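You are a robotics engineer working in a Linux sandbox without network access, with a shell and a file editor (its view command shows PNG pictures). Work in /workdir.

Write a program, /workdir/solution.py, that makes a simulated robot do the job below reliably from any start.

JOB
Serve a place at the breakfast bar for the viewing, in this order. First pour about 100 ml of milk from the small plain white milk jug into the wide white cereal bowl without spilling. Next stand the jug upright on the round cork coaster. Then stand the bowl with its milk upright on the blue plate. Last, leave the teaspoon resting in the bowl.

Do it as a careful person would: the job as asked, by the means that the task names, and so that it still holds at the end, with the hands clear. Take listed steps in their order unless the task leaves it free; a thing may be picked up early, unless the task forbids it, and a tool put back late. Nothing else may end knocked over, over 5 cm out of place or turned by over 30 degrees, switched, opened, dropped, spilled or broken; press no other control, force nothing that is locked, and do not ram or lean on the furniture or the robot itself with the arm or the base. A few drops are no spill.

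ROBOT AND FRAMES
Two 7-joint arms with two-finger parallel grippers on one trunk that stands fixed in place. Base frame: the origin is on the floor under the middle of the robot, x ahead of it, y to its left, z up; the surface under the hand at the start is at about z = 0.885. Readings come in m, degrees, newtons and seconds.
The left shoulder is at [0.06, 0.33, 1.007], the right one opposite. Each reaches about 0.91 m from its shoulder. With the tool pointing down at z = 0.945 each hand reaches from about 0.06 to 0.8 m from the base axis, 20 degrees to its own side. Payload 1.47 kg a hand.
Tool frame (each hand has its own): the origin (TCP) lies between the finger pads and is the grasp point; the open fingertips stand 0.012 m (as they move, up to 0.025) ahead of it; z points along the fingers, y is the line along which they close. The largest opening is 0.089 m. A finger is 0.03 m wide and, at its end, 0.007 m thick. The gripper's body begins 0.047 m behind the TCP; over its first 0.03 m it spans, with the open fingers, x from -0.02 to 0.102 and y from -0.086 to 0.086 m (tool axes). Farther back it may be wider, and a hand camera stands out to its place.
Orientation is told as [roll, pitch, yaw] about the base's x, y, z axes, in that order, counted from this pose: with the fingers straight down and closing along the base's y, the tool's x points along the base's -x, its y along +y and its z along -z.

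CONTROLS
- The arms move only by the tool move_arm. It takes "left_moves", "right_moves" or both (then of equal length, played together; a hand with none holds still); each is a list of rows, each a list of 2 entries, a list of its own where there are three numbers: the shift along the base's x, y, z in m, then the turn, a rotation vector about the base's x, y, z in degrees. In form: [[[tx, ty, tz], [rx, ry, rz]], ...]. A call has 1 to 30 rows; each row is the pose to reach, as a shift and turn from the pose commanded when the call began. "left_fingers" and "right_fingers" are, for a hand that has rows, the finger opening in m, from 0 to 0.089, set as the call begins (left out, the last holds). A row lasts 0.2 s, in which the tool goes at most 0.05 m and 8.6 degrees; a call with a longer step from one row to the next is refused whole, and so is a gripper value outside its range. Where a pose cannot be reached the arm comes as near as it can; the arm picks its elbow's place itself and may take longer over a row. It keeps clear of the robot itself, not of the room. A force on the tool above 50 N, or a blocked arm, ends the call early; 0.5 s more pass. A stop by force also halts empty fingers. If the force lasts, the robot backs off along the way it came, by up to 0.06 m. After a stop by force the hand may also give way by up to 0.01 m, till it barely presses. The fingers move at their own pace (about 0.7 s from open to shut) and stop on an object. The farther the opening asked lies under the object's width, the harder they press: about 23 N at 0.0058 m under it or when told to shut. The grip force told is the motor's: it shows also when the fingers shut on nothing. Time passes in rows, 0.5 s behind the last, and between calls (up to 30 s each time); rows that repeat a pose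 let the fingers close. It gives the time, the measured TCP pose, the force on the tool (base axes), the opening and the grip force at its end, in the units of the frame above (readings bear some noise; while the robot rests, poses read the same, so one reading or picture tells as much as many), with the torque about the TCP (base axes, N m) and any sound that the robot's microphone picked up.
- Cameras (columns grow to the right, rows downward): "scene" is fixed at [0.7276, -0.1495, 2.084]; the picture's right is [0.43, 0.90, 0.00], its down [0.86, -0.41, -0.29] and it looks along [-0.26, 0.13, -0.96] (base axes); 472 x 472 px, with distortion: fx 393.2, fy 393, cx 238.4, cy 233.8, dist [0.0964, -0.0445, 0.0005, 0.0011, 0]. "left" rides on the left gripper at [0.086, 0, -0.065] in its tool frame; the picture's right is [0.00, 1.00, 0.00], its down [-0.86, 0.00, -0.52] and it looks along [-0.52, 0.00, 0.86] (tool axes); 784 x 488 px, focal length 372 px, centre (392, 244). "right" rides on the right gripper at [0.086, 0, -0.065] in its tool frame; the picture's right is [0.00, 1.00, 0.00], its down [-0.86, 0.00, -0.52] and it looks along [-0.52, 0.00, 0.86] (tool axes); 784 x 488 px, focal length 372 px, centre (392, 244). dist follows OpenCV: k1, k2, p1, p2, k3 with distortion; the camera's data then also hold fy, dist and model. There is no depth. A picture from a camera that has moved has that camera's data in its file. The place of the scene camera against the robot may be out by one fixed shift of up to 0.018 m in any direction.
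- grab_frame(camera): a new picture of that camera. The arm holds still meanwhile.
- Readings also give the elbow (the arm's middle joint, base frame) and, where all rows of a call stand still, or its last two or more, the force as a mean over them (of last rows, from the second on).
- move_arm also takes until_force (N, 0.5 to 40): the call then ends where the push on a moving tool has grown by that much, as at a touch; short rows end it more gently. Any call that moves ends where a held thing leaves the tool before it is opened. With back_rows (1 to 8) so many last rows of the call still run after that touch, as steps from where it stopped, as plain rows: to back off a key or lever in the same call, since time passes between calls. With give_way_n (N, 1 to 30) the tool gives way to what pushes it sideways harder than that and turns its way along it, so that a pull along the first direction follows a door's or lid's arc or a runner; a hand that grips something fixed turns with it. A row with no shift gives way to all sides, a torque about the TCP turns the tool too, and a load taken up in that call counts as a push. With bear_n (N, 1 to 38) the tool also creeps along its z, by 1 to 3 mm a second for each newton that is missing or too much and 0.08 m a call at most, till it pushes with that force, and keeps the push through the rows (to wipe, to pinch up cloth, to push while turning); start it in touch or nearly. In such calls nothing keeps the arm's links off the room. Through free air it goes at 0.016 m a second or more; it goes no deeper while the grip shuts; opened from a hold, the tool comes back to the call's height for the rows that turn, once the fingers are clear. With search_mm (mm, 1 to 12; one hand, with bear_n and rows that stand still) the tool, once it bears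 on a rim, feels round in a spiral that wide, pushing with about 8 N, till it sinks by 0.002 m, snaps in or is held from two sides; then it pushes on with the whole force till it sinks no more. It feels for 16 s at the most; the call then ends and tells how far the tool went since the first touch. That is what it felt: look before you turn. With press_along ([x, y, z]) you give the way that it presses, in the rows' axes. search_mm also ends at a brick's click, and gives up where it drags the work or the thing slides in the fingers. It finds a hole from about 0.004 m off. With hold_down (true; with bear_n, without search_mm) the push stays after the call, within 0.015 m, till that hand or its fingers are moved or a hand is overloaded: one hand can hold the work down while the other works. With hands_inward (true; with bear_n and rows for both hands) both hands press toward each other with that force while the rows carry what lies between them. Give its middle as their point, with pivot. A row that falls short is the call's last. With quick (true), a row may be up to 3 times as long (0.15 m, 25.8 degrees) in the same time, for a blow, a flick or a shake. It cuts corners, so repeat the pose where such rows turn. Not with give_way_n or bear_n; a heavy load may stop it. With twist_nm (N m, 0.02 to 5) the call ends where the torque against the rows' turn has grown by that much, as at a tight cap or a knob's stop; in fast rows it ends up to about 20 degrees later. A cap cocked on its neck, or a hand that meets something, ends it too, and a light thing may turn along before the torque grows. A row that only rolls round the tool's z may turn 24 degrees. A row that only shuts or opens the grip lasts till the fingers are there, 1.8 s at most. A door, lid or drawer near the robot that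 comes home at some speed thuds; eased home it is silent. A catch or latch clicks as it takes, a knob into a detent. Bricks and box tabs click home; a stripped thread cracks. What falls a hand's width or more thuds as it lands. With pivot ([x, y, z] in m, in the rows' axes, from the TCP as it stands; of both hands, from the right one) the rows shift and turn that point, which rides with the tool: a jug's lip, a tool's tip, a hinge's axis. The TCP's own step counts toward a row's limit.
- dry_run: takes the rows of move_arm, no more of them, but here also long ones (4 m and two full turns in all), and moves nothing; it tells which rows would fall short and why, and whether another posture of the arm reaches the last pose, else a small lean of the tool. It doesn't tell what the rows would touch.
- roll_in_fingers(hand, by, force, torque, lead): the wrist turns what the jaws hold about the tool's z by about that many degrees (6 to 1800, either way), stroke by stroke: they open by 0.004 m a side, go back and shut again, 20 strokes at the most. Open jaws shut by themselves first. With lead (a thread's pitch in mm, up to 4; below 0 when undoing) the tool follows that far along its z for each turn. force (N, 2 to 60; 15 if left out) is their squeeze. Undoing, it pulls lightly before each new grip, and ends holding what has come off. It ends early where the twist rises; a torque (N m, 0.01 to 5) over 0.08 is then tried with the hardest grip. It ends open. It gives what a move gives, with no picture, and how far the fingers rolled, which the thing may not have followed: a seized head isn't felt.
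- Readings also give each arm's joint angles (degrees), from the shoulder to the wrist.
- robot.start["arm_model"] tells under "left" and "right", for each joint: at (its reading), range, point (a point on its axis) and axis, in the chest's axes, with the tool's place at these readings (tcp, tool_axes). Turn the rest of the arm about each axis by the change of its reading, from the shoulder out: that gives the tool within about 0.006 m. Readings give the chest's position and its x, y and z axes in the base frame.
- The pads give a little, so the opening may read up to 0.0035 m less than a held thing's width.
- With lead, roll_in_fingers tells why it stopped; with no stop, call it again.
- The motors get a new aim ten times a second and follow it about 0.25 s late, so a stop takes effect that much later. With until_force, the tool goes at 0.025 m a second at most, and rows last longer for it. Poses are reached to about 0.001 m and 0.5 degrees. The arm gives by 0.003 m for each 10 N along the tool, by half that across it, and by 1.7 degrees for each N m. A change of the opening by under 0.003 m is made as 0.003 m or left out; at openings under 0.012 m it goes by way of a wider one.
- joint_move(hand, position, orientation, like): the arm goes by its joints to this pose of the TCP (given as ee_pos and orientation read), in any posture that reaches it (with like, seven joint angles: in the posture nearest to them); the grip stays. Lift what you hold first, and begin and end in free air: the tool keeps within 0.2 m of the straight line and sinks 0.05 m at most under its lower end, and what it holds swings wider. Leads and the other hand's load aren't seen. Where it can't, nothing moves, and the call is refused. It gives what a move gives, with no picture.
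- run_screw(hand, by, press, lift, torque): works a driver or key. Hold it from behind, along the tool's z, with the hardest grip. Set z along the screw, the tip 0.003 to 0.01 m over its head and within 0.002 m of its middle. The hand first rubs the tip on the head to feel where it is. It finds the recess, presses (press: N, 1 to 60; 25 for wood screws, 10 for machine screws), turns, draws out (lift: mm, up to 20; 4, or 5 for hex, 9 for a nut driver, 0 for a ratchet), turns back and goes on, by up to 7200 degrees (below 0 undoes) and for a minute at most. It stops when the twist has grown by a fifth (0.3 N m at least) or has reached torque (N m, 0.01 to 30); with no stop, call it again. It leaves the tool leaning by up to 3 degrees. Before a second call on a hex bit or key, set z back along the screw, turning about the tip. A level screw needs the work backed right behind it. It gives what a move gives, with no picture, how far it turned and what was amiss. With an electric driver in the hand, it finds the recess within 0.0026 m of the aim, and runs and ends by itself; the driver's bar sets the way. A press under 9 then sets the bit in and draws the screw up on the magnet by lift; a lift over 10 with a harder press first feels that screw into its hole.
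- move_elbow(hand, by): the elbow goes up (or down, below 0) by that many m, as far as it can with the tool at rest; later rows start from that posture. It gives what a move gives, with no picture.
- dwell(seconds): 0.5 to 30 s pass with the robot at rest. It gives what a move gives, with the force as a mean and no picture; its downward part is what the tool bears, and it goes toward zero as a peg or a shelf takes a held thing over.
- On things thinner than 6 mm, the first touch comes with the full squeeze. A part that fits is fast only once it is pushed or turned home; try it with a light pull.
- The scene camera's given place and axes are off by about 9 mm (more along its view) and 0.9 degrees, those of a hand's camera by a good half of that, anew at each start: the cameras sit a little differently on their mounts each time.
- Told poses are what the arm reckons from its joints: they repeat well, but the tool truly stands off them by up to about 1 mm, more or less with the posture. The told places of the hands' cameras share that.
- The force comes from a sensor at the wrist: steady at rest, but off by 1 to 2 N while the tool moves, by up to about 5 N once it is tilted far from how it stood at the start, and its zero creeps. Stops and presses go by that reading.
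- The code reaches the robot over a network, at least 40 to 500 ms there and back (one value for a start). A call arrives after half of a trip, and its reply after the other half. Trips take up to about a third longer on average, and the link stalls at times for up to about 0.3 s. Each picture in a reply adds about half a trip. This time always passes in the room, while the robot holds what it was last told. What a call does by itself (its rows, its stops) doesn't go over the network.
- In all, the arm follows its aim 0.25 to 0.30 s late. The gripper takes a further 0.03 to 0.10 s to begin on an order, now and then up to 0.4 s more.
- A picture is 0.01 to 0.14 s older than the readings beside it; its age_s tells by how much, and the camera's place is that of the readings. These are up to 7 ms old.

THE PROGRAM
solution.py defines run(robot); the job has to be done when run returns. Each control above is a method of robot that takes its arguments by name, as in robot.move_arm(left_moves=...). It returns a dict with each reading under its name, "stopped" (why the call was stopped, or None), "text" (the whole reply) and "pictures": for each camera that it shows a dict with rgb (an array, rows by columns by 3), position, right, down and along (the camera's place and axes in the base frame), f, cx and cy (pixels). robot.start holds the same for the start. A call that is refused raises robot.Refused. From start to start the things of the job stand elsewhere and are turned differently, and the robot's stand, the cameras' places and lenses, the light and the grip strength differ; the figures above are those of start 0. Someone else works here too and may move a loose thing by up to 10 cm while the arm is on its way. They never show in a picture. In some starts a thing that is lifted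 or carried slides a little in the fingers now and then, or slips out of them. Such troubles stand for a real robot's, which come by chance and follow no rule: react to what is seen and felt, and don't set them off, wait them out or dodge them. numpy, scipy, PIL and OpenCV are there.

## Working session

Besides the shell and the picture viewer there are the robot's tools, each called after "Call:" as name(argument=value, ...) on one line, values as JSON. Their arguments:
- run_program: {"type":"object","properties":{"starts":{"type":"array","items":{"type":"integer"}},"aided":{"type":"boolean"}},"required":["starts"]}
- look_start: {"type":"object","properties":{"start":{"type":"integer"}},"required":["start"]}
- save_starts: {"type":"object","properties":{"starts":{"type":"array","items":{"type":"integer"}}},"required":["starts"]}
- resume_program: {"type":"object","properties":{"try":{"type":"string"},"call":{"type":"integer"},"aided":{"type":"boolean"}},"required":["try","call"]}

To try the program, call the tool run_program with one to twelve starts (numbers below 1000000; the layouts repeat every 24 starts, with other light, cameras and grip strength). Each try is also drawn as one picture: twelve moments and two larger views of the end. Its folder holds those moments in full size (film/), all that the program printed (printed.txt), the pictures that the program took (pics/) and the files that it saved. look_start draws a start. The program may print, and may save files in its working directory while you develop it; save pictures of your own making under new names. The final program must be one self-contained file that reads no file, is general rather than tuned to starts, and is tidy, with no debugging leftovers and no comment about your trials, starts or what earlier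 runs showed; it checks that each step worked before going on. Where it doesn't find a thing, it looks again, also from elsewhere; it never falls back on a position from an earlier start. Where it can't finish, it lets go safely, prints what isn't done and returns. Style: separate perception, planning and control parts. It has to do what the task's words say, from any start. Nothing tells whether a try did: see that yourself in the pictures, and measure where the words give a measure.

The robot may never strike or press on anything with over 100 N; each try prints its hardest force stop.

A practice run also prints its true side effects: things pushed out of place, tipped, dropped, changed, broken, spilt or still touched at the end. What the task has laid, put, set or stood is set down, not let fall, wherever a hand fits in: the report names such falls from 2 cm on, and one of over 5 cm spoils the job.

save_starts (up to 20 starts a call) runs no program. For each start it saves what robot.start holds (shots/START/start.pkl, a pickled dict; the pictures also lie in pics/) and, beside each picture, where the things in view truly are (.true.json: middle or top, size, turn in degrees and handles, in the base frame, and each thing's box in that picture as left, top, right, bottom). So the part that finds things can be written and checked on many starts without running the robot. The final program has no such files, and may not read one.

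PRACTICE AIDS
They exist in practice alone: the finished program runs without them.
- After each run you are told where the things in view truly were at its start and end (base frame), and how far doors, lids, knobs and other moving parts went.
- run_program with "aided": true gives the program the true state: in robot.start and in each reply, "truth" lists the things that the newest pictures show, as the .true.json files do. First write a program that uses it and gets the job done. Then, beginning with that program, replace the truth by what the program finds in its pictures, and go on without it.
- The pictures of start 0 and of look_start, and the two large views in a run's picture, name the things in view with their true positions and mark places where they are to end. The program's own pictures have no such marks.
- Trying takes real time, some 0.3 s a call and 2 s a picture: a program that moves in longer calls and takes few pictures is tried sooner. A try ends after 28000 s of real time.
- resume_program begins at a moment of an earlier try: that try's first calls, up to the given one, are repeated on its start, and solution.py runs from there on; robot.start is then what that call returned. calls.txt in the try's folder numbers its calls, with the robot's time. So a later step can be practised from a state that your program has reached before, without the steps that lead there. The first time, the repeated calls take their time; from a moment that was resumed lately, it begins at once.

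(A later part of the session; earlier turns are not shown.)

View /workdir/runs/049_start205/pics/043_right.png

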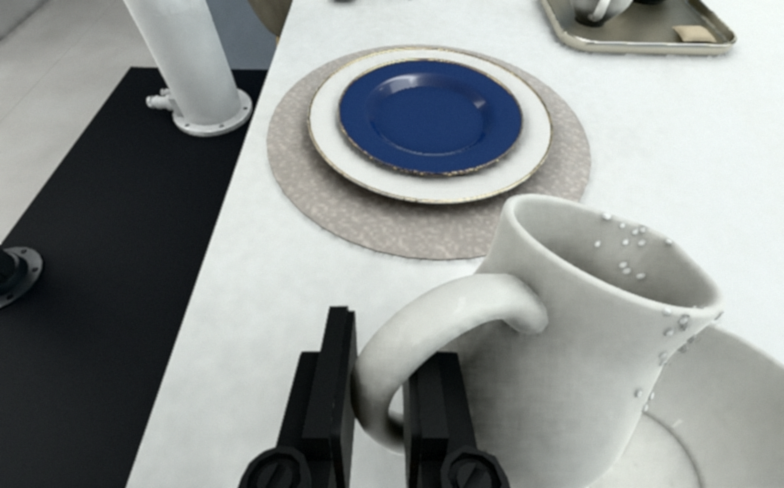

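View /workdir/runs/049_start205/pics/058_right.png

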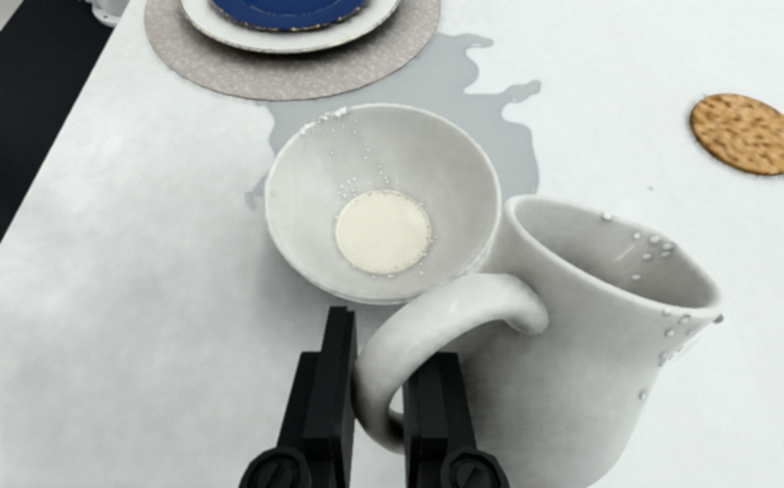

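View /workdir/runs/049_start205/film/04_78s.png

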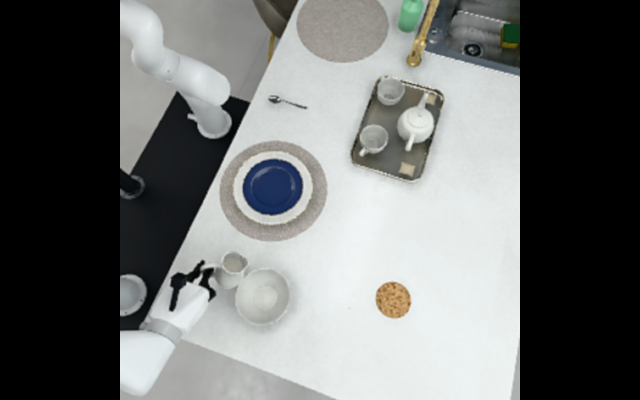

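```bash
cd /workdir/dev; cat p0_head.py; cat w_dev.py
```

```text
"""Serve a place at the breakfast bar.

Pour 100 ml of milk from the jug into the bowl, stand the jug on the coaster,
stand the bowl on the blue plate and leave the teaspoon resting in the bowl.

Parts: geometry, shapes, perception, planning, control, the job.
Lengths are in metres, angles in degrees; a pose is a 4 x 4 matrix.
"""
import contextlib
import copy
import itertools
from collections import namedtuple

import cv2
import numpy as np
from scipy.spatial.transform import Rotation

# =============================================================================
# Geometry
# =============================================================================

TOOL_DOWN = np.diag([-1.0, 1.0, -1.0])  # tool axes at orientation [0, 0, 0]
inv = np.linalg.inv


def pose_of(position=(0, 0, 0), axes=None):
    pose = np.eye(4)
    pose[:3, 3] = position
    if axes is not None:
        pose[:3, :3] = axes
    return pose


def shift(x=0.0, y=0.0, z=0.0):
    return pose_of((x, y, z))


def turn(axis, angle):
    return pose_of(axes=Rotation.from_euler(axis, angle, degrees=True).as_matrix())


def about_z(angles):
    return Rotation.from_rotvec(np.outer(angles, (0, 0, 1)), degrees=True)


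def standing(xy, height, heading=0.0):
    """Pose of an upright thing whose foot is at this place."""
    return shift(xy[0], xy[1], height) @ turn("z", heading)


def aimed(heading, pitch):
    """Tool pointing along a heading and pitched down, its camera on top."""
    return turn("z", heading) @ turn("y", pitch) @ pose_of(axes=[[0, 0, 1], [0, -1, 0], [1, 0, 0]])


def moved(pose, points):
    """Points (n, 3) carried by one pose or by a stack of poses."""
    return points @ np.swapaxes(pose[..., :3, :3], -1, -2) + pose[..., None, :3, 3]


def wrapped(angle):
    return (angle + 180.0) % 360.0 - 180.0


def bearing(vector):
    return np.degrees(np.arctan2(vector[..., 1], vector[..., 0]))


def heading_of(pose):
    return bearing(pose[..., :3, 0])


def tilt_of(pose):
    return np.degrees(np.arccos(np.clip(pose[2, 2], -1, 1)))


def pitch_of(pose):
    """How far a pose is tipped forward, about its own y."""
    return np.degrees(np.arctan2(-pose[2, 0], pose[2, 2]))


def dip_of(tools):
    """How far tool poses point down."""
    return -np.degrees(np.arcsin(np.clip(tools[..., 2, 2], -1, 1)))


def upright(pose, height):
    """A pose that is pitched about its own y, set upright at a height."""
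    return standing(pose[:2, 3], height, bearing(pose[:3, 1]) - 90)


def distance(a, b):
    return np.linalg.norm(a[:3, 3] - b[:3, 3])


def apart(a, b):
    """Level distance between two poses."""
    return np.linalg.norm(a[:2, 3] - b[:2, 3])


def turned_by(a, b):
    return np.degrees(Rotation.from_matrix(a[:3, :3] @ b[:3, :3].T).magnitude())


def ring(radius, height, count):
    angle = np.linspace(-np.pi, np.pi, count, endpoint=False)
    return np.c_[radius * np.cos(angle), radius * np.sin(angle), np.full(count, height)]


def box(xs, ys, zs):
    return np.array([(x, y, z) for x in xs for y in ys for z in zs], float)


# =============================================================================
# Shapes
#
# A thing's frame has its origin in the middle of its foot, with z up.  The
# jug's x points to its spout, the spoon's x from its handle to its head.
# =============================================================================

BAR = 0.885  # height of the bar top
WORKPLACE, WORKPLACE_HALF = (0.6, 0.15), 0.75  # the square about all that the arms reach on it
ROBOT_FRONT = 0.27  # nearer than this, the robot's own body shows beside the bar
CLUTTER_HEIGHT = 0.14  # taken for other things on the bar

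JUG_HEIGHT, JUG_RIM, JUG_WALL, JUG_SPOUT = 0.1, 0.0303, 0.0028, 0.0078
JUG_HANDLE = np.array([(-0.040, 0.0868), (-0.046, 0.0875), (-0.054, 0.0862), (-0.062, 0.082),
                       (-0.0676, 0.075), (-0.0706, 0.0655), (-0.070, 0.0577)])  # its middle: x, z
JUG_HANDLE_RADIUS, JUG_HANDLE_BREADTH = 0.0041, (0, 0.0017, 0)
JUG_EYE = (-0.047, 0, 0.063)  # the centre of the handle's bow
JUG_TILTS = (20, 30, 40, 50, 60, 70, 75, 80, 90, 95)
JUG_HOLDS = (215, 201, 180, 146, 96, 45, 25, 10, 0, -20)  # ml that stay in it at these tilts
BOWL_LEVELS = (0.008, 0.011, 0.017, 0.023, 0.028, 0.036, 0.05)
BOWL_RADII = (0.029, 0.0345, 0.0415, 0.047, 0.051, 0.0565, 0.064)  # inside, at these levels
BOWL_HOLDS = (0, 8, 31, 62, 94, 156, 291)  # ml up to these levels
BOWL_HEIGHT, BOWL_RIM, BOWL_WALL = 0.068, 0.0743, 0.002
COASTER_HEIGHT, COASTER_RIM = 0.006, 0.05
PLATE_HEIGHT, PLATE_RIM, PLATE_WELL = 0.0225, 0.0922, 0.013  # it lies on a larger plate
MAT_RIM = 0.17  # the place mat under the plates
SPOON_HEIGHT = 0.008

# Edges to look for: points on a line, its direction there, how far to its right
# the edge shows (for a rounded rim or handle), by which vector a flattened handle
# is broader than that, and the sign of the change in brightness from left to
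# right (0 where that isn't known).  The right of a ring is its outside.
Outline = namedtuple("Outline", "points tangents sides breadths signs")


def outline(points, side=0.0, sign=0, breadth=(0.0, 0.0, 0.0)):
    step, count = np.gradient(points, axis=0), len(points)
    return Outline(points, step / np.linalg.norm(step, axis=1, keepdims=True),
                   np.full(count, side), np.tile(breadth, (count, 1)), np.full(count, sign))


def joined(*outlines):
    return Outline(*(np.concatenate(parts) for parts in zip(*outlines)))


def carried(pose, shape):
    return shape._replace(points=moved(pose, shape.points), tangents=shape.tangents @ pose[:3, :3].T,
                          breadths=shape.breadths @ pose[:3, :3].T)


def jug_rim(inset, count):
    angle = np.linspace(-180, 180, count, endpoint=False)
    radius = JUG_RIM - inset + JUG_SPOUT * np.exp(-np.abs(angle / 21) ** 1.7)
    return ring(radius, JUG_HEIGHT - 0.0006, count)


def jug_outline():
    along = np.linspace(0, len(JUG_HANDLE) - 1, 14)
    x, z = (np.interp(along, np.arange(len(JUG_HANDLE)), column) for column in JUG_HANDLE.T)
    return joined(outline(jug_rim(JUG_WALL, 72), sign=1),
                  *(outline(np.c_[x, 0 * x, z], side * JUG_HANDLE_RADIUS, breadth=JUG_HANDLE_BREADTH)
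                    for side in (-1, 1)))


def bowl_outline():
    rim = ring(BOWL_RIM - BOWL_WALL / 2, BOWL_HEIGHT - 0.0005, 120)
    return joined(outline(rim, -BOWL_WALL, 1), outline(rim[::2], BOWL_WALL / 2))


def spoon_outline():
    x = np.linspace(-0.066, 0.018, 28)
    stem = np.c_[x, 0 * x, np.interp(x, (-0.04, -0.01, 0.018), (0.0052, 0.01, 0.0128))]
    width = np.interp(x, (-0.06, 0.015), (0.0036, 0.0013))
    end = ring(0.0036, 0.0052, 12)[3:10] * (-1, 1, 1) - (0.065, 0, 0)
    head = ring(1, SPOON_HEIGHT, 32)[2:-1] * (0.0226, 0.0141, 1) + (0.0464, 0, 0)
    return joined(outline(stem, width), outline(stem, -width), outline(end), outline(head))


def finger_outline():
    """Edges of the fully open fingers as the hand's camera sees them, in the tool frame."""
    edges = [np.linspace(start, end, 12) / 1000 for start, end in (
        ((10.6, 44.4, 10.8), (-11.8, 44.5, 10.8)), ((-15.5, 45.0, 7.0), (-15.6, 45.0, -12.5)),
        ((14.6, 50.3, 10.8), (14.5, 47.3, 10.8)), ((14.5, 51.8, 1.1), (14.5, 51.7, 8.9)),
        ((14.6, 53.0, -16.5), (14.6, 53.0, -7.4)))]
    return joined(*(outline(edge * (1, side, 1), sign=side) for edge in edges for side in (1, -1)))


JUG_OUTLINE, BOWL_OUTLINE = jug_outline(), bowl_outline()
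SPOON_OUTLINE = spoon_outline()
COASTER_OUTLINE = outline(ring(COASTER_RIM, COASTER_HEIGHT, 72), sign=-1)
PLATE_OUTLINE = outline(ring(PLATE_RIM, PLATE_HEIGHT, 120), sign=1)
FINGER_OUTLINE = finger_outline()

# The things as upright posts, each x, radius and top in the thing's frame.
POSTS = {"jug": [(0.003, 0.038, JUG_HEIGHT), (-0.05, 0.022, 0.091)],
         "bowl": [(0, BOWL_RIM, BOWL_HEIGHT)],
         "coaster": [(0, COASTER_RIM, COASTER_HEIGHT)],
         "plate": [(0, 0.125, 0.028), (0, MAT_RIM, 0.003)],
         "spoon": [(x, 0.025, 0.014) for x in (-0.047, 0, 0.047)]}
LOAD_RADIUS = 0.075  # nothing that is carried is wider

# The gripper's body and its camera as balls, each x, y, z and radius in the tool frame.
HAND_BALLS = np.array([(0, 0.06, -0.065, 0.028), (0, -0.06, -0.065, 0.028), (0, 0, -0.085, 0.04),
                       (0.095, 0, -0.085, 0.025), (-0.045, 0, -0.1, 0.022),
                       (0, 0, -0.15, 0.045), (0, 0, -0.235, 0.05)])
OPEN = 0.089  # widest opening of the fingers
CAMERA, SIGHT = (0.086, 0, -0.065), (-0.44, 0, 0.9)  # its place, and a line from there past the fingers
# The left arm as balls, each with its way from the wrist along the axes of the fifth and the sixth
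# joint, or from the elbow along that of the fourth, and with its radius.
FOREARM_BALLS = np.array([(0, 0, 0.05), (0, 0.062, 0.044), (0.1, 0.06, 0.035),
                          (0.2, 0, 0.05), (0.3, 0, 0.055)])
ELBOW_BALLS = np.array([(0, 0.06), (0.075, 0.05)])
MAST = (-0.09, 0.0, 0.04, 2.0)  # x, y, radius, top
OWN_COLUMN, PARKED_ARM = (0.07, 1.09), (0.11, 1.45)  # radius and top about a shoulder

# Points whose hull covers a thing.
HULLS = {"jug": np.r_[jug_rim(-0.001, 36), ring(0.036, 0.038, 24), ring(0.027, 0, 24)],
         "bowl": np.r_[ring(0.077, BOWL_HEIGHT, 36), ring(0.068, 0.038, 36), ring(0.045, 0.008, 24)],
         "spoon": box((-0.075, 0.07), (-0.008, 0.008), (0, 0.014))}


def resting_in(bowl, heading):
    """Pose of the spoon with its head on the bowl's floor and its handle just over the rim."""
    return standing(bowl[:2, 3], bowl[2, 3] + 0.016, heading) @ turn("y", 38) @ shift(-0.046)


def finger_hulls(gap):
    """Points whose hulls cover the two fingers, in the tool frame."""
    tip = np.interp(gap, (0, 0.057, 0.089), (0.025, 0.022, 0.012))
    finger = np.r_[box((-0.016, 0.016), (gap / 2, gap / 2 + 0.009), (tip,)),
                   box((-0.017, 0.017), (gap / 2, gap / 2 + 0.016), (tip - 0.025,)),
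                   box((-0.019, 0.019), (gap / 2, gap / 2 + 0.035), (tip - 0.055,))]
    return finger, finger * (1, -1, 1)


# ---- development wrapper ----
import pickle as _pk, time as _time
np.set_printoptions(precision=4, suppress=True, linewidth=170)
_NAMES = {"jug": "milk jug", "bowl": "cereal bowl", "coaster": "coaster", "plate": "side plate", "spoon": "teaspoon"}
_S = {"truth": {}, "n": 0, "log": [], "clock": 0, "calls": 0}
_run = run
import builtins as _b
_DETAIL = []
def print(*a, **k):
    line = " ".join(str(x) for x in a); _DETAIL.append(line)
    if line.startswith(("Setback", "Not done", "Done", "clock")): _b.print(line[:200])


class _Proxy:
    def __init__(s, r):
        s._r = r; s.start = r.start; s.Refused = r.Refused
    def __getattr__(s, k):
        f = getattr(s._r, k)
        def g(**a):
            _S["calls"] += 1
            try:
                r = f(**a)
            except s.Refused as e:
                print("   REFUSED", k, str(e)[:300]); raise
            _S["clock"] = r.get("clock", _S["clock"])
            if k == "grab_frame":
                _S["n"] += 1
                _S["truth"] = {t["name"]: t for t in r.get("truth", []) if "size" in t}
            if k == "dry_run" and "fall short" in r["text"]:
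                print("   DRY", r["text"][:400])
            if r.get("stopped") and "as much as was asked" not in r["stopped"]:
                print("   STOPPED", r["stopped"][:300])
            for l in r["text"].split("\n"):
                if "sound" in l or "heard" in l: print("   ", _S["clock"], l[:200])
            return r
        return g


def _true_pose(name, t):
    if name == "jug":
        return standing(t["centre"], t["foot_top_z"][0], t["yaw"] + 180) @ shift(0.0175)
    return standing(t["centre"], BAR if name in ("plate", "coaster") else t["foot_top_z"][0], t["yaw"] if name == "spoon" else 0)


_vinit = View.__init__
def _v(self, picture, correction=np.eye(4)):
    _vinit(self, picture, correction); self.n = _S["n"]; self.truth = _S["truth"]; self.corr = correction
View.__init__ = _v


def _rec(kind, view, *args, out=None):
    _S["log"].append(dict(kind=kind, n=view.n, corr=view.corr, clear=cv2.imencode(".png", view.clear)[1], args=args, truth=view.truth, out=out))


def _fmt(p):
    return f"({p[0,3]:.4f},{p[1,3]:.4f},{p[2,3]:.3f}) h{heading_of(p):.0f}"


def _wrap_finder(name, F):
    def g(view, last, half):
        t = view.truth.get(_NAMES[name]); T = _true_pose(name, t) if t else None
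        if USE_TRUTH:
            r = Sighting(T, 1.0) if t and np.abs(T[:2, 3] - last[:2, 3]).max() < half else Sighting(None, 0.0)
        else:
            r = F.find(view, last, half)
        _rec(name, view, np.array(last), half, out=tuple(r))
        ok = r.score > (F.nearby if half < 0.5 else F.anywhere)
        if half < 0.5 or ok:
            print(f"   [{_S['calls']}] pic{view.n} {name}:", "" if ok else "MISS", f"{_fmt(r.pose)} s{r.score:.2f} d{apart(r.pose,last)*1000:.0f}" if r.pose is not None else None,
                  f"err {((r.pose-T)[:3,3]*1000).round(1)} {wrapped(heading_of(r.pose)-heading_of(T)):.0f}" if r.pose is not None and t and not USE_TRUTH else "")
            if half < 0.5 and (not ok or apart(r.pose, last) > 0.02): _NOTES.append(f"{name}@{view.n}:" + (f"moved{apart(r.pose,last)*1000:.0f}" if ok else f"miss{r.score:.2f}"))
        return r
    return F._replace(find=g)


_NOTES = []
for _k in FINDERS:
    FINDERS[_k] = _wrap_finder(_k, FINDERS[_k])

def _scored(f0, *a):
    global fit_outline
    g0 = fit_outline; box_ = []
    def f(*a): box_.append(g0(*a)); return box_[-1]
    fit_outline = f
    r = f0(*a); fit_outline = g0
    return r, max(b.score for b in box_)
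_sa = find_close_up
def find_close_up(view, shape, pose):
    name = {id(JUG_OUTLINE): "jug", id(BOWL_OUTLINE): "bowl", id(SPOON_OUTLINE): "spoon"}[id(shape)]
    r, sc = _scored(_sa, view, shape, pose); t = view.truth.get(_NAMES[name]); T = _true_pose(name, t) if t else None
    _rec("close", view, name, pose, out=(r, sc))
    print(f"   [{_S['calls']}] pic{view.n} close {name} {sc:.2f}", f"d{apart(r,pose)*1000:.1f}" if r is not None else "MISS",
          f"true-exp {((inv(pose)@T)[:3,3]*1000).round(1)} {wrapped(heading_of(T)-heading_of(pose)):.0f} tilt {t['tilt']}" if t else "")
    if sc < 0.5: _NOTES.append(f"close-{name}@{view.n}:{sc:.2f}")
    if USE_TRUTH and t: return T if apart(T, pose) < 0.006 else None
    return r
_fh = find_held_jug
def find_held_jug(view, last, tool):
    r, sc = _scored(_fh, view, last, tool); t = view.truth.get("milk jug")
    _rec("held", view, last, tool, out=(r, sc))
    d = Rotation.from_matrix((inv(last) @ r)[:3, :3]).as_rotvec(degrees=True) if r is not None else None
    print(f"   [{_S['calls']}] pic{view.n} in hand s{sc:.2f}", "MISS" if r is None else f"turn {d.round(0)} tilt {tilt_of(r):.0f}", f"true {t['tilt']}" if t else "")
    if r is None or np.linalg.norm(d) > 9: _NOTES.append(f"held@{view.n}:" + (f"miss{sc:.2f}" if r is None else f"turn{np.linalg.norm(d):.0f}"))
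    return None if USE_TRUTH else r
_edge = milk_edge
def milk_edge(view, bowl):
    _S["edge"] = _edge(view, bowl); return _S["edge"]
_milk = milk_in
def milk_in(view, bowl):
    v = _milk(view, bowl); _rec("milk", view, bowl, out=v); print(f"   pic{view.n} MILK {v}", np.array(_S["edge"])); _NOTES.append(f"ml{v or 0:.0f}/{_S['edge'][1]:.2f}"); return v
_feel = Load.feel
def _fl(self):
    g = _S.get("gap"); _feel(self); _S["gap"] = (self.kind.name, self.arm.gap)
    if g and g[0] == self.kind.name and abs(g[1] - self.arm.gap) > 0.0005:
        print(f"   [{_S['calls']}] GAP {g} -> {self.arm.gap}"); _NOTES.append(f"g{g[0][0]}{self.arm.gap*1000:.1f}")
Load.feel = _fl
_look = Server.look
def _lk(self, arm):
    v = _look(self, arm)
    t = self.load and v.truth.get(_NAMES[self.load.kind.name])
    if t: print(f"   pic{v.n} held {self.load.kind.name} tilt {t['tilt']}/{tilt_of(self.load.pose):.0f} off {((_true_pose(self.load.kind.name, t) - self.load.pose)[:3,3]*1000).round(0)} gap {arm.gap}")
    _rec("look", v, dict(self.layout.poses if self.layout else {}), self.load and self.load.pose, arm.pose)
    return v
Server.look = _lk
_sp = find_spoon_in
def find_spoon_in(view, bowl):
    r = _sp(view, bowl); _rec("inbowl", view, bowl, out=r.score); print(f"   pic{view.n} spoon in bowl", r.score, _fmt(r.pose)); _NOTES.append(f"streak{r.score:.2f}"); return r
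_pdt = Server.pour_out
def _pd(self, goal, amount):
    p0, r0 = self.poured, self.rest; r = _pdt(self, goal, amount)
    print(f"   [{_S['calls']}] TIP {amount:.0f} rest {r0:.0f}->{self.rest:.0f} weighed {self.poured-p0:.0f}"); _NOTES.append(f"r{self.rest:.0f}w{self.poured-p0:.0f}" if r else "slid"); return r
Server.pour_out = _pd
_map = map_bar
def map_bar(views, poses):
    r = _map(views, poses); _S["log"].append(dict(kind="map", ns=[v.n for v in views], poses=dict(poses))); print("   map", len(r[0]), len(r[1])); return r

_handling = Planner.handling
def _h(self, aim, here, held=None):
    p = _handling(self, aim, here, held)
    _S["log"].append(dict(kind="plan", thing=self.kind.name, poses=dict(self.layout.poses), clutter=self.layout.clutter, bare=self.layout.bare, here=here, held=held and [tuple(h._replace(style=tuple(h.style))) for h in held], call=_S["calls"]))
    if p.hold:
        z = p.hold.grip[:3, 2]
        print(f"[{_S['calls']}] t={_S['clock']:.0f} PLAN {self.kind.name} {p.hold.hand} pitch {-np.degrees(np.arcsin(z[2])):.0f} skew {bearing(z):.0f} cost {p.cost:.1f}",
              "stop " + _fmt(p.stopover) if p.stopover is not None else "goal " + _fmt(p.goal[0]))
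        if self.kind is JUG: _NOTES.append(f"[{'h' if held else p.hold.hand[0].upper()}{p.cost:.0f}{'stop' if p.stopover is not None else ''}]")
    return p
Planner.handling = _h
_pfb = place_for_bowl
def place_for_bowl(*a):
    r = _pfb(*a)
    if r is not None: print("BOWL to", _fmt(r)); _NOTES.append("[bowl]")
    return r

_fingers = Arm.fingers
def _f(self, opening):
    _S.pop("gap", None)
    if opening == 0: _S["w0"] = self.weight() if WEIGH else 0
    _fingers(self, opening)
    if opening == 0: print(f"   [{_S['calls']}] shut gap {self.gap:.4f} force {self.read('finger_force')} F {self.read('force')} z {self.pose[2,3]:.4f}")
Arm.fingers = _f
_sd = Server.set_down
def _s(self, goal, force=3.0):
    _S["end"] = goal @ self.load.grip()
    _sd(self, goal, force)
Server.set_down = _s
_lg = Server.let_go
def _l(self, pose):
    arm = self.load.arm; kind = self.load.kind
    if "end" in _S: print(f"   [{_S['calls']}] release {kind.name} dz {(arm.pose[2,3]-_S['end'][2,3])*1000:.1f} gap {arm.gap}")
    _S.pop("end", None); _lg(self, pose)
Server.let_go = _l
_carry = Reach.low_way
def _c(self, name, layout, hold, start, series):
    w, c0 = _carry(self, name, layout, hold, start, series); P = (np.array(w) @ inv(hold.grip))[:, :3, 3]
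    c, J = self.course(hold.joints, np.r_[w, series][None], layout.posts(name), layout.clutter)
    print(f"   [{_S['calls']}] way {np.linalg.norm(np.diff(P,axis=0),axis=1).sum():.2f}/{apart(start,series[0]):.2f} s{c[0]:.1f} foot mm", ((P[::3,2]-BAR)*1000).round().astype(int), np.degrees(J[0,len(w)-1]).round().astype(int))
    if c[0] > 8: _NOTES.append(f"way{c[0]:.0f}")
    return w, c0
Reach.low_way = _c


_follow = Arm.follow
def _fo(self, poses, until_force=None):
    a = self.read("joint angles"); p0 = self.pose
    try: return _follow(self, poses, until_force)
    finally: _S["log"].append(dict(kind="move", hand=self.hand, call=_S["calls"], a=a, b=self.read("joint angles"), p0=p0, poses=poses, p1=self.pose, force=self.read("force")))
Arm.follow = _fo
_fa = Arm.fail_at
def _fail(self, pose, reason):
    print(f"   [{_S['calls']}] FAIL", reason[:80]); _NOTES.append("FAIL"); _fa(self, pose, reason)
Arm.fail_at = _fail
_swing = Arm.swing
def _sw(self, goal, posture):
    a = self.read("joint angles"); like = np.degrees(posture)
    try: return _swing(self, goal, posture)
    finally:
        _S["log"].append(dict(kind="swing", hand=self.hand, call=_S["calls"], a=a, b=self.read("joint angles"), like=like, p1=self.pose))
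        d = np.abs(like - self.read("joint angles")).max()
        if d > 8: print(f"   [{_S['calls']}] SWING", like.round(), self.read("joint angles")); _NOTES.extend([f"swing{d:.0f}"] * int(d > 25))
Arm.swing = _sw


_ffs = find_fallen_spoon
def find_fallen_spoon(views, last):
    backdrops = [b.view for b in _S["server"].backdrops]
    r = _ffs(views, last); t = views[0].truth.get("teaspoon") or views[1].truth.get("teaspoon")
    _S["log"].append(dict(kind="fallen", ns=[v.n for v in views + backdrops], corrs=[v.corr for v in views + backdrops], clears=[cv2.imencode(".png", v.clear)[1] for v in views + backdrops], truth=t, out=r, bowl=_S["server"].layout.poses["bowl"]))
    m = (r @ shift(z=0.006))[:3, 3] if r is not None else None
    tz = t and np.array([*t["centre"][:2], np.mean(t["foot_top_z"])])
    print(f"   [{_S['calls']}] pic{views[0].n} FALLEN", r is not None and f"{_fmt(r)} slope {pitch_of(r):.0f}", t and f"true r{np.linalg.norm(tz[:2]-_S['server'].layout.poses['bowl'][:2,3]):.3f} z{np.array(t['foot_top_z'])-BAR} tilt {t['tilt']} yaw {t['yaw']}", t and r is not None and f"err {((m-tz)*1000).round()}")
    _NOTES.append("fallen" + ("" if r is not None else "None")); return r
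_init = Server.__init__
def _in(self, robot): _init(self, robot); _S["server"] = self; _S["rng"] = np.random.default_rng(int(abs(robot.start["left_ee_pos"][0]) * 1e4)); _S["drops"] = DROP
Server.__init__ = _in
_fo2 = Arm.follow
def _fd(self, poses, until_force=None):
    sv = _S["server"]; L = sv.load
    if _S["drops"] and L and L.kind.name == "spoon" and not until_force and _S.get("armed"):
        r = np.linalg.norm((poses @ inv(L.seat))[:, :2, 3] - sv.layout.poses["bowl"][:2, 3], axis=1)
        k = np.flatnonzero(r < _S["armed"])
        if len(k) and len(poses) > 5:
            k = max(k[0] - 1, 0); _S["armed"] = 0; _S["drops"] -= 1
            if k: _fo2(self, poses[:k])
            self.reading = self.robot.move_arm(**self.rows(poses[k:k + 3]), **{f"{self.hand}_fingers": 0.02})
            _fingers(self, 0.0); _NOTES.append("DROP")
            raise Setback("forced: left the tool")
    return _fo2(self, poses, until_force)
Arm.follow = _fd
_ls = Server.leave_spoon
_pick = Server.pick
def _pk_(self, kind, hold):
    r = _pick(self, kind, hold)
    if kind.name == "spoon":
        _NOTES.append(f"pick{self.arms[hold.hand].gap*1000:.0f}" if r else "nopick")
        if r and _S["drops"]:
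            if apart(self.layout.poses["spoon"], self.layout.poses["bowl"]) < 0.2 and "spoon0" in _S:
                arm = self.load.arm; arm.glide(shift(z=0.04) @ arm.pose); self.look(arm)
                b = self.layout.poses["bowl"]; d = bearing((b - _S["spoon0"])[:2, 3]); self.stand_at(standing(b[:2, 3], BAR, d) @ shift(-0.26) @ turn("z", _S["rng"].uniform(-30, 30)), insist=True); return False
            _S.setdefault("spoon0", self.layout.poses["spoon"]); _S["armed"] = _S["rng"].uniform(0.035, 0.085)
    return r
Server.pick = _pk_
if DROP:
    Server.pour = Server.stand_jug = lambda self: True
    MOST_ROUNDS, MOST_SETBACKS = 14, 12


def _dump(self):
    if self.take(BOWL, aim_at_plate(self.layout)) is None: return False
    arm = self.load.arm
    arm.glide(shift(z=0.09) @ arm.pose); P = self.load.pose; g = self.load.seat; a = bearing(g[:3, 3])
    best = None
    for sign in (1, -1):
        poses = [P @ turn("z", a) @ shift(0, 0, 0.05) @ turn("x", sign * t) @ shift(0, 0, -0.05) @ turn("z", -a) @ g for t in np.linspace(0, 85, 31)[1:]]
        try:
            arm.check_reach(np.array(poses)); back = arm.pose
            arm.follow(np.array(poses)); self.robot.dwell(seconds=6); arm.follow(np.array(poses[::-1])); break
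        except Setback as e: print("Setback", e)
    raise SystemExit
if DUMP: Server.stand_bowl = _dump


def run(robot):
    t0 = _time.process_time()
    try:
        if SURVEY_ONLY: Server(_Proxy(robot)).survey()
        elif RESUME:
            sv = Server(_Proxy(robot)); e = [e for e in _pk.load(open(f"/workdir/runs/{RESUME}/log.pkl", "rb")) if e["kind"] == "plan"][-1]
            sv.layout = Layout(e["poses"], e["clutter"], e["bare"]); sv.parked.add(sv.arms["right"]); sv.released.add("spoon"); sv.layout.poses["spoon"] = sv.layout.poses["bowl"]
            sv.spot_among_plates = lambda: False
            arm = sv.arms["left"]; arm.glide(shift(z=0.05) @ arm.pose)
            print("Done" if sv.attempt(sv.leave_spoon) and sv.attempt(sv.withdraw) else "Not done")
        else: _run(_Proxy(robot))
    except SystemExit: pass
    finally:
        _pk.dump(_S["log"], open("log.pkl", "wb"))
        _b.print(" ".join(_NOTES)[:700])
        print(f"clock {_S['clock']} calls {_S['calls']} pics {_S['n']} cpu {_time.process_time()-t0:.0f}")
        open("detail.txt", "w").write("\n".join(_DETAIL) + "\n")
```

```bash
cd /workdir/dev; cat p4_plan.py | sed -n 215,427p
```

```text
                             for seed, k in cheapest(costs[:, at], count))
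        return found

    def costs(self, holds, aim):
        """The whole cost of each hold (rows) with each goal of an aim (columns)."""
        costs = np.full((len(holds), len(aim.goals)), BARRED)
        arrivals = np.zeros((*costs.shape, 7))
        for hand, reach in self.reaches.items():
            rows = [row for row, hold in enumerate(holds) if hold.hand == hand and hold.style in aim.styles]
            if rows:
                series = np.concatenate([tool_series(aim.goals, holds[row].grip, aim.target) for row in rows])
                if not aim.afterwards:  # the hand has to draw back
                    series = np.concatenate([series, series[:, -1:] @ shift(z=-NEAR_LOOK - 0.02)], 1)
                joints = np.repeat([holds[row].joints for row in rows], len(aim.goals), 0)
                course, postures = reach.course(joints, series, *self.obstacles)
                costs[rows] = course.reshape(len(rows), -1) + aim.costs + [[holds[row].cost] for row in rows]
                arrivals[rows] = postures[:, 0].reshape(len(rows), -1, 7)
        if aim.afterwards:
            chosen = cheapest(costs, 16)
            onward = [holds[row]._replace(joints=arrivals[row, column], cost=0.0) for row, column in chosen]
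            costs += DEAD_END
            for index, later in zip(chosen, self.costs(onward, aim.afterwards).min(axis=1)):
                costs[index] += min(later - DEAD_END, 0)
        return costs

    def direct(self, aim, here, held=None):
        """The cheapest way to bring the thing straight to a goal."""
        holds = held or self.holds(here[None], aim.styles, 16)[0]
        costs = self.costs(holds, aim)
        return next((Handling(costs[row, column], holds[row], goal=aim.goals[column])
                     for row, column in cheapest(costs, 1)), Handling(BARRED))

    def indirect(self, aim, here, held=None):
        """The cheapest way to bring the thing to a goal by setting it down once for a new hold."""
        stopovers = self.layout.stopovers(self.kind.name, here)
        holds = held or self.holds(here[None], stopovers.styles, 12)[0]
        costs = self.costs(holds, stopovers)
        firsts = [Handling(costs[:, stop].min() + REGRASP, holds[costs[:, stop].argmin()],
                           stopover=stopovers.goals[stop, 0])
                  for stop, in cheapest(costs.min(axis=0, initial=BARRED), 100)]
        if not firsts:
            return Handling(BARRED)
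        seconds = self.holds(np.array([first.stopover for first in firsts]), aim.styles, 3)
        pairs = [(first, hold._replace(cost=hold.cost + first.cost))
                 for first, holds in zip(firsts, seconds) for hold in holds]
        costs = self.costs([hold for _, hold in pairs], aim)
        return next((pairs[row][0]._replace(cost=costs[row, column]) for row, column in cheapest(costs, 1)),
                    Handling(BARRED))

    def resting_place(self, here, held):
        """The easiest way to put the thing down on the bare bar, be it ever so hard."""
        stopovers = self.layout.stopovers(self.kind.name, here)
        costs = self.costs(held, stopovers)
        row, column = np.unravel_index(costs.argmin(), costs.shape)
        return Handling(costs.min(), held[row], stopover=stopovers.goals[column, 0])

    def handling(self, aim, here, held=None):
        """The hold to take the thing with, and either its goal or where to set it down for a new hold."""
        direct = self.direct(aim, here, held)
        if direct.cost < (3.5 if aim.afterwards else 2.5) * REGRASP:
            return direct
        return min(direct, self.indirect(aim, here, held), key=lambda handling: handling.cost)


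def place_for_bowl(reaches, layout, jug):
    """Where to bring the empty bowl, if the jug can hardly be poured where it stands; else None."""
    here = layout.poses["bowl"]
    places = [standing(place, BAR) for place in spread(layout.free_places("bowl"), 6)]
    least, best = BARRED, None
    for plan, choice, enough in ((Planner.direct, [None], 3.5), (Planner.direct, places, 3.5),
                                 (Planner.indirect, [None], 4.5), (Planner.indirect, places[:4], 0)):
        for place in choice:
            poses = {**layout.poses, "bowl": here if place is None else place}
            other = Layout(poses, layout.clutter, layout.bare)
            cost = plan(Planner(reaches, other, jug), aim_to_pour(other), layout.poses["jug"]).cost
            cost += 0 if place is None else REGRASP + 3 * apart(place, here)
            if cost < least:
                least, best = cost, place
        if least < enough * REGRASP:
            break
    return best


def tool_series(goals, grip, target=None):
    """The tool's poses for one or many series of a thing's poses, led by one to look at a target from."""
    series = goals @ grip
    return series if target is None else np.concatenate([viewing(series[..., :1, :, :], target), series], -3)


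def is_near(pose, other):
    return apart(pose, other) < 0.015 and abs(wrapped(heading_of(pose) - heading_of(other))) < 12


def parking_pose(chain):
    return shift(*chain.shoulder + (0.02, 0.35 * chain.side, 0.24)) @ aimed(90 * chain.side, 80)


def survey_poses(chain, side_step):
    """Poses from which a hand looks down on the far and on the near part of its half of the bar."""
    return [shift(0.6, 0.18 * chain.side + side_step / 2, BAR + 0.43) @ aimed(0, 54),
            shift(0.32, 0.3 * chain.side + side_step, BAR + 0.44) @ aimed(0, 69)]


def pitched(tools, least):
    """Tool poses that point down by some least angle; turned for that about a level axis
    through the origin."""
    stack = tools.reshape(-1, 4, 4).copy()
    level = about_z(bearing(stack[:, :3, 2])).apply((0, 1, 0))
    more = np.maximum(least - dip_of(stack), 0)
    stack[:, :3] = Rotation.from_rotvec(level * more[:, None], degrees=True).as_matrix() @ stack[:, :3]
    return stack.reshape(tools.shape)


def viewing(tools, point):
    """Tool poses, pitched and shifted so that the hand's camera sees a point past the fingers and the jug."""
    tools = pitched(tools, VIEW_PITCH)
    sight = tools[..., :3, :3] @ SIGHT
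    camera = point + sight * (VIEW_HEIGHT - point[2]) / sight[..., 2:]
    tools[..., :3, 3] = camera - tools[..., :3, :3] @ CAMERA
    return tools


def handle_grip(heading, pitch):
    return shift(-0.0665, 0, 0.062) @ aimed(heading, pitch) @ shift(z=-0.004)


def jug_grips():
    """From the side, one finger through the handle, on which the jug stays if the grip gives.

    Where no arm reaches that, the jug is first turned or fetched by its neck.
    """
    grips = [(BY_HANDLE, handle_grip(side, pitch), cost)
             for side in (90, -90) for pitch, cost in ((18, 0.0), (24, 0.6), (12, 0.3))]
    for side, skew in box((0, 180), (0, 20, -20, 40, -40), [0])[:, :2]:
        for pitch, cost in ((43, 0.5), (33, 1.0), (20, 2.0)):
            grip = turn("z", side + skew) @ shift(-0.009, 0, 0.099) @ aimed(0, pitch)
            grips.append((BY_NECK, grip, cost + (skew / 30) ** 2))
    return grips


def bowl_grips():
    """A pinch on the rim, along the wall."""
    return [(BY_RIM, turn("z", side) @ shift(0.0735, 0, 0.0615) @ turn("y", 20) @ aimed(facing, 90), 0.0)
            for side in range(0, 360, 20) for facing in (-90, 90)]


def spoon_grips(place):
    """Across the handle from above, at a place along the spoon, leaning where the reach needs it."""
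    grips = []
    for facing, along, across in box((180, 0), (0, -15, 15, -30, 30, -42, 42), (0, -10, 10, -20, 20)):
        tool = turn("y", along) @ turn("x", across) @ aimed(facing, 90)
        lowest = np.abs(tool[2, :2]) @ (0.015, 0.022)  # from the fingertips' middle to their corner
        cost = (along / 25) ** 2 + (across / 8) ** 2 + 0.5 * (facing == 0)
        ahead = 0.03 * max(tool[0, 2], 0)  # keeps that corner where the handle stands high
        grips.append((BY_STEM, shift(place + ahead, 0, lowest) @ tool @ shift(z=-0.0245), cost))
    return grips


def pouring(bowl, heading, tilt):
    """Pose of the jug at a tilt, its lip as low over the bowl as its belly lets it be."""
    behind, height = (np.interp(tilt, (0, 30, 55, 90), values)
                      for values in ((0.05, 0.035, 0.022, 0.02), (0.125, 0.1, 0.058, 0.04)))
    return (standing(bowl[:2, 3], bowl[2, 3] + BOWL_HEIGHT + height, heading) @ shift(-behind)
            @ turn("y", tilt) @ shift(-0.036, 0, -JUG_HEIGHT))


def tilt_for(rest):
    """The tilt at which so many ml stay in the jug."""
    return np.interp(-rest, np.negative(JUG_HOLDS), JUG_TILTS)


def aim_at(base, height, style, slack=0.0):
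    """Poses just over and on the middle of a base and, at a cost, a little off it."""
    offsets = np.r_[[[0, 0, 0]], ring(slack, 0, 4 if slack else 0)]
    goals = np.array([standing(base[:2, 3] + offset[:2], base[2, 3] + height, heading)
                      for offset in offsets for heading in range(0, 360, 15)])
    return Aim(np.stack([shift(z=LIFT) @ goals, goals], 1), np.repeat(2.0 * offsets.any(axis=1), 24), [style])


def aim_to_pour(layout):
    bowl = layout.poses["bowl"]
    goals = np.array([[pouring(bowl, heading, tilt) for tilt in (0, 30, 60, 90)]
                      for heading in range(0, 360, 15)])
    return Aim(goals, np.zeros(len(goals)), [BY_HANDLE], bowl[:3, 3] + (0, 0, 0.03), aim_at_coaster(layout))


def aim_at_coaster(layout):
    coaster = layout.poses["coaster"]
    return aim_at(coaster, COASTER_HEIGHT, BY_HANDLE, 0.012)._replace(target=coaster[:3, 3])


def aim_at_plate(layout):
    return aim_at(layout.poses["plate"], PLATE_WELL, BY_RIM)


def aim_into_bowl(layout):
    """The spoon beside the plates and facing the bowl, unless it is already nearer; level and just
    over the bowl; then resting in it."""
    bowl, spoon = layout.poses["bowl"], layout.poses["spoon"]
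    askew = np.arange(-180, 180, 15)
    headings = bearing((bowl - spoon)[:2, 3]) + askew
    heads = np.array([standing(bowl[:2, 3], bowl[2, 3], heading) for heading in headings])
    goals = [heads @ shift(-0.03, 0, BOWL_HEIGHT + LIFT), [resting_in(bowl, heading) for heading in headings]]
    if apart(spoon, bowl) > MAT_RIM + 0.03:
        goals.insert(0, heads @ shift(-MAT_RIM - 0.08, 0, BAR + 0.025 - bowl[2, 3]))
    return Aim(np.stack(goals, 1), np.abs(askew) / 20, [BY_STEM])


def lookouts(layout):
    """Two places, side by side, over which the spoon comes in above the plates."""
    bowl = layout.poses["bowl"]
    way = standing(bowl[:2, 3], BAR, bearing((layout.poses["spoon"] - bowl)[:2, 3]))
    return [way @ shift(0.14, side) for side in (-0.06, 0.06)]
```

```bash
cd /workdir/runs/049_start205/pics; python3 -c "
import cv2,numpy as np
ims=[cv2.resize(cv2.imread(f'{n:03d}_right.png'),None,fx=0.8,fy=0.8) for n in (19,21,27,29,37,63)]
cv2.imwrite('/tmp/s.png',np.vstack([np.hstack(ims[i:i+2]) for i in (0,2,4)]))
"
```

```text
(no output)
```

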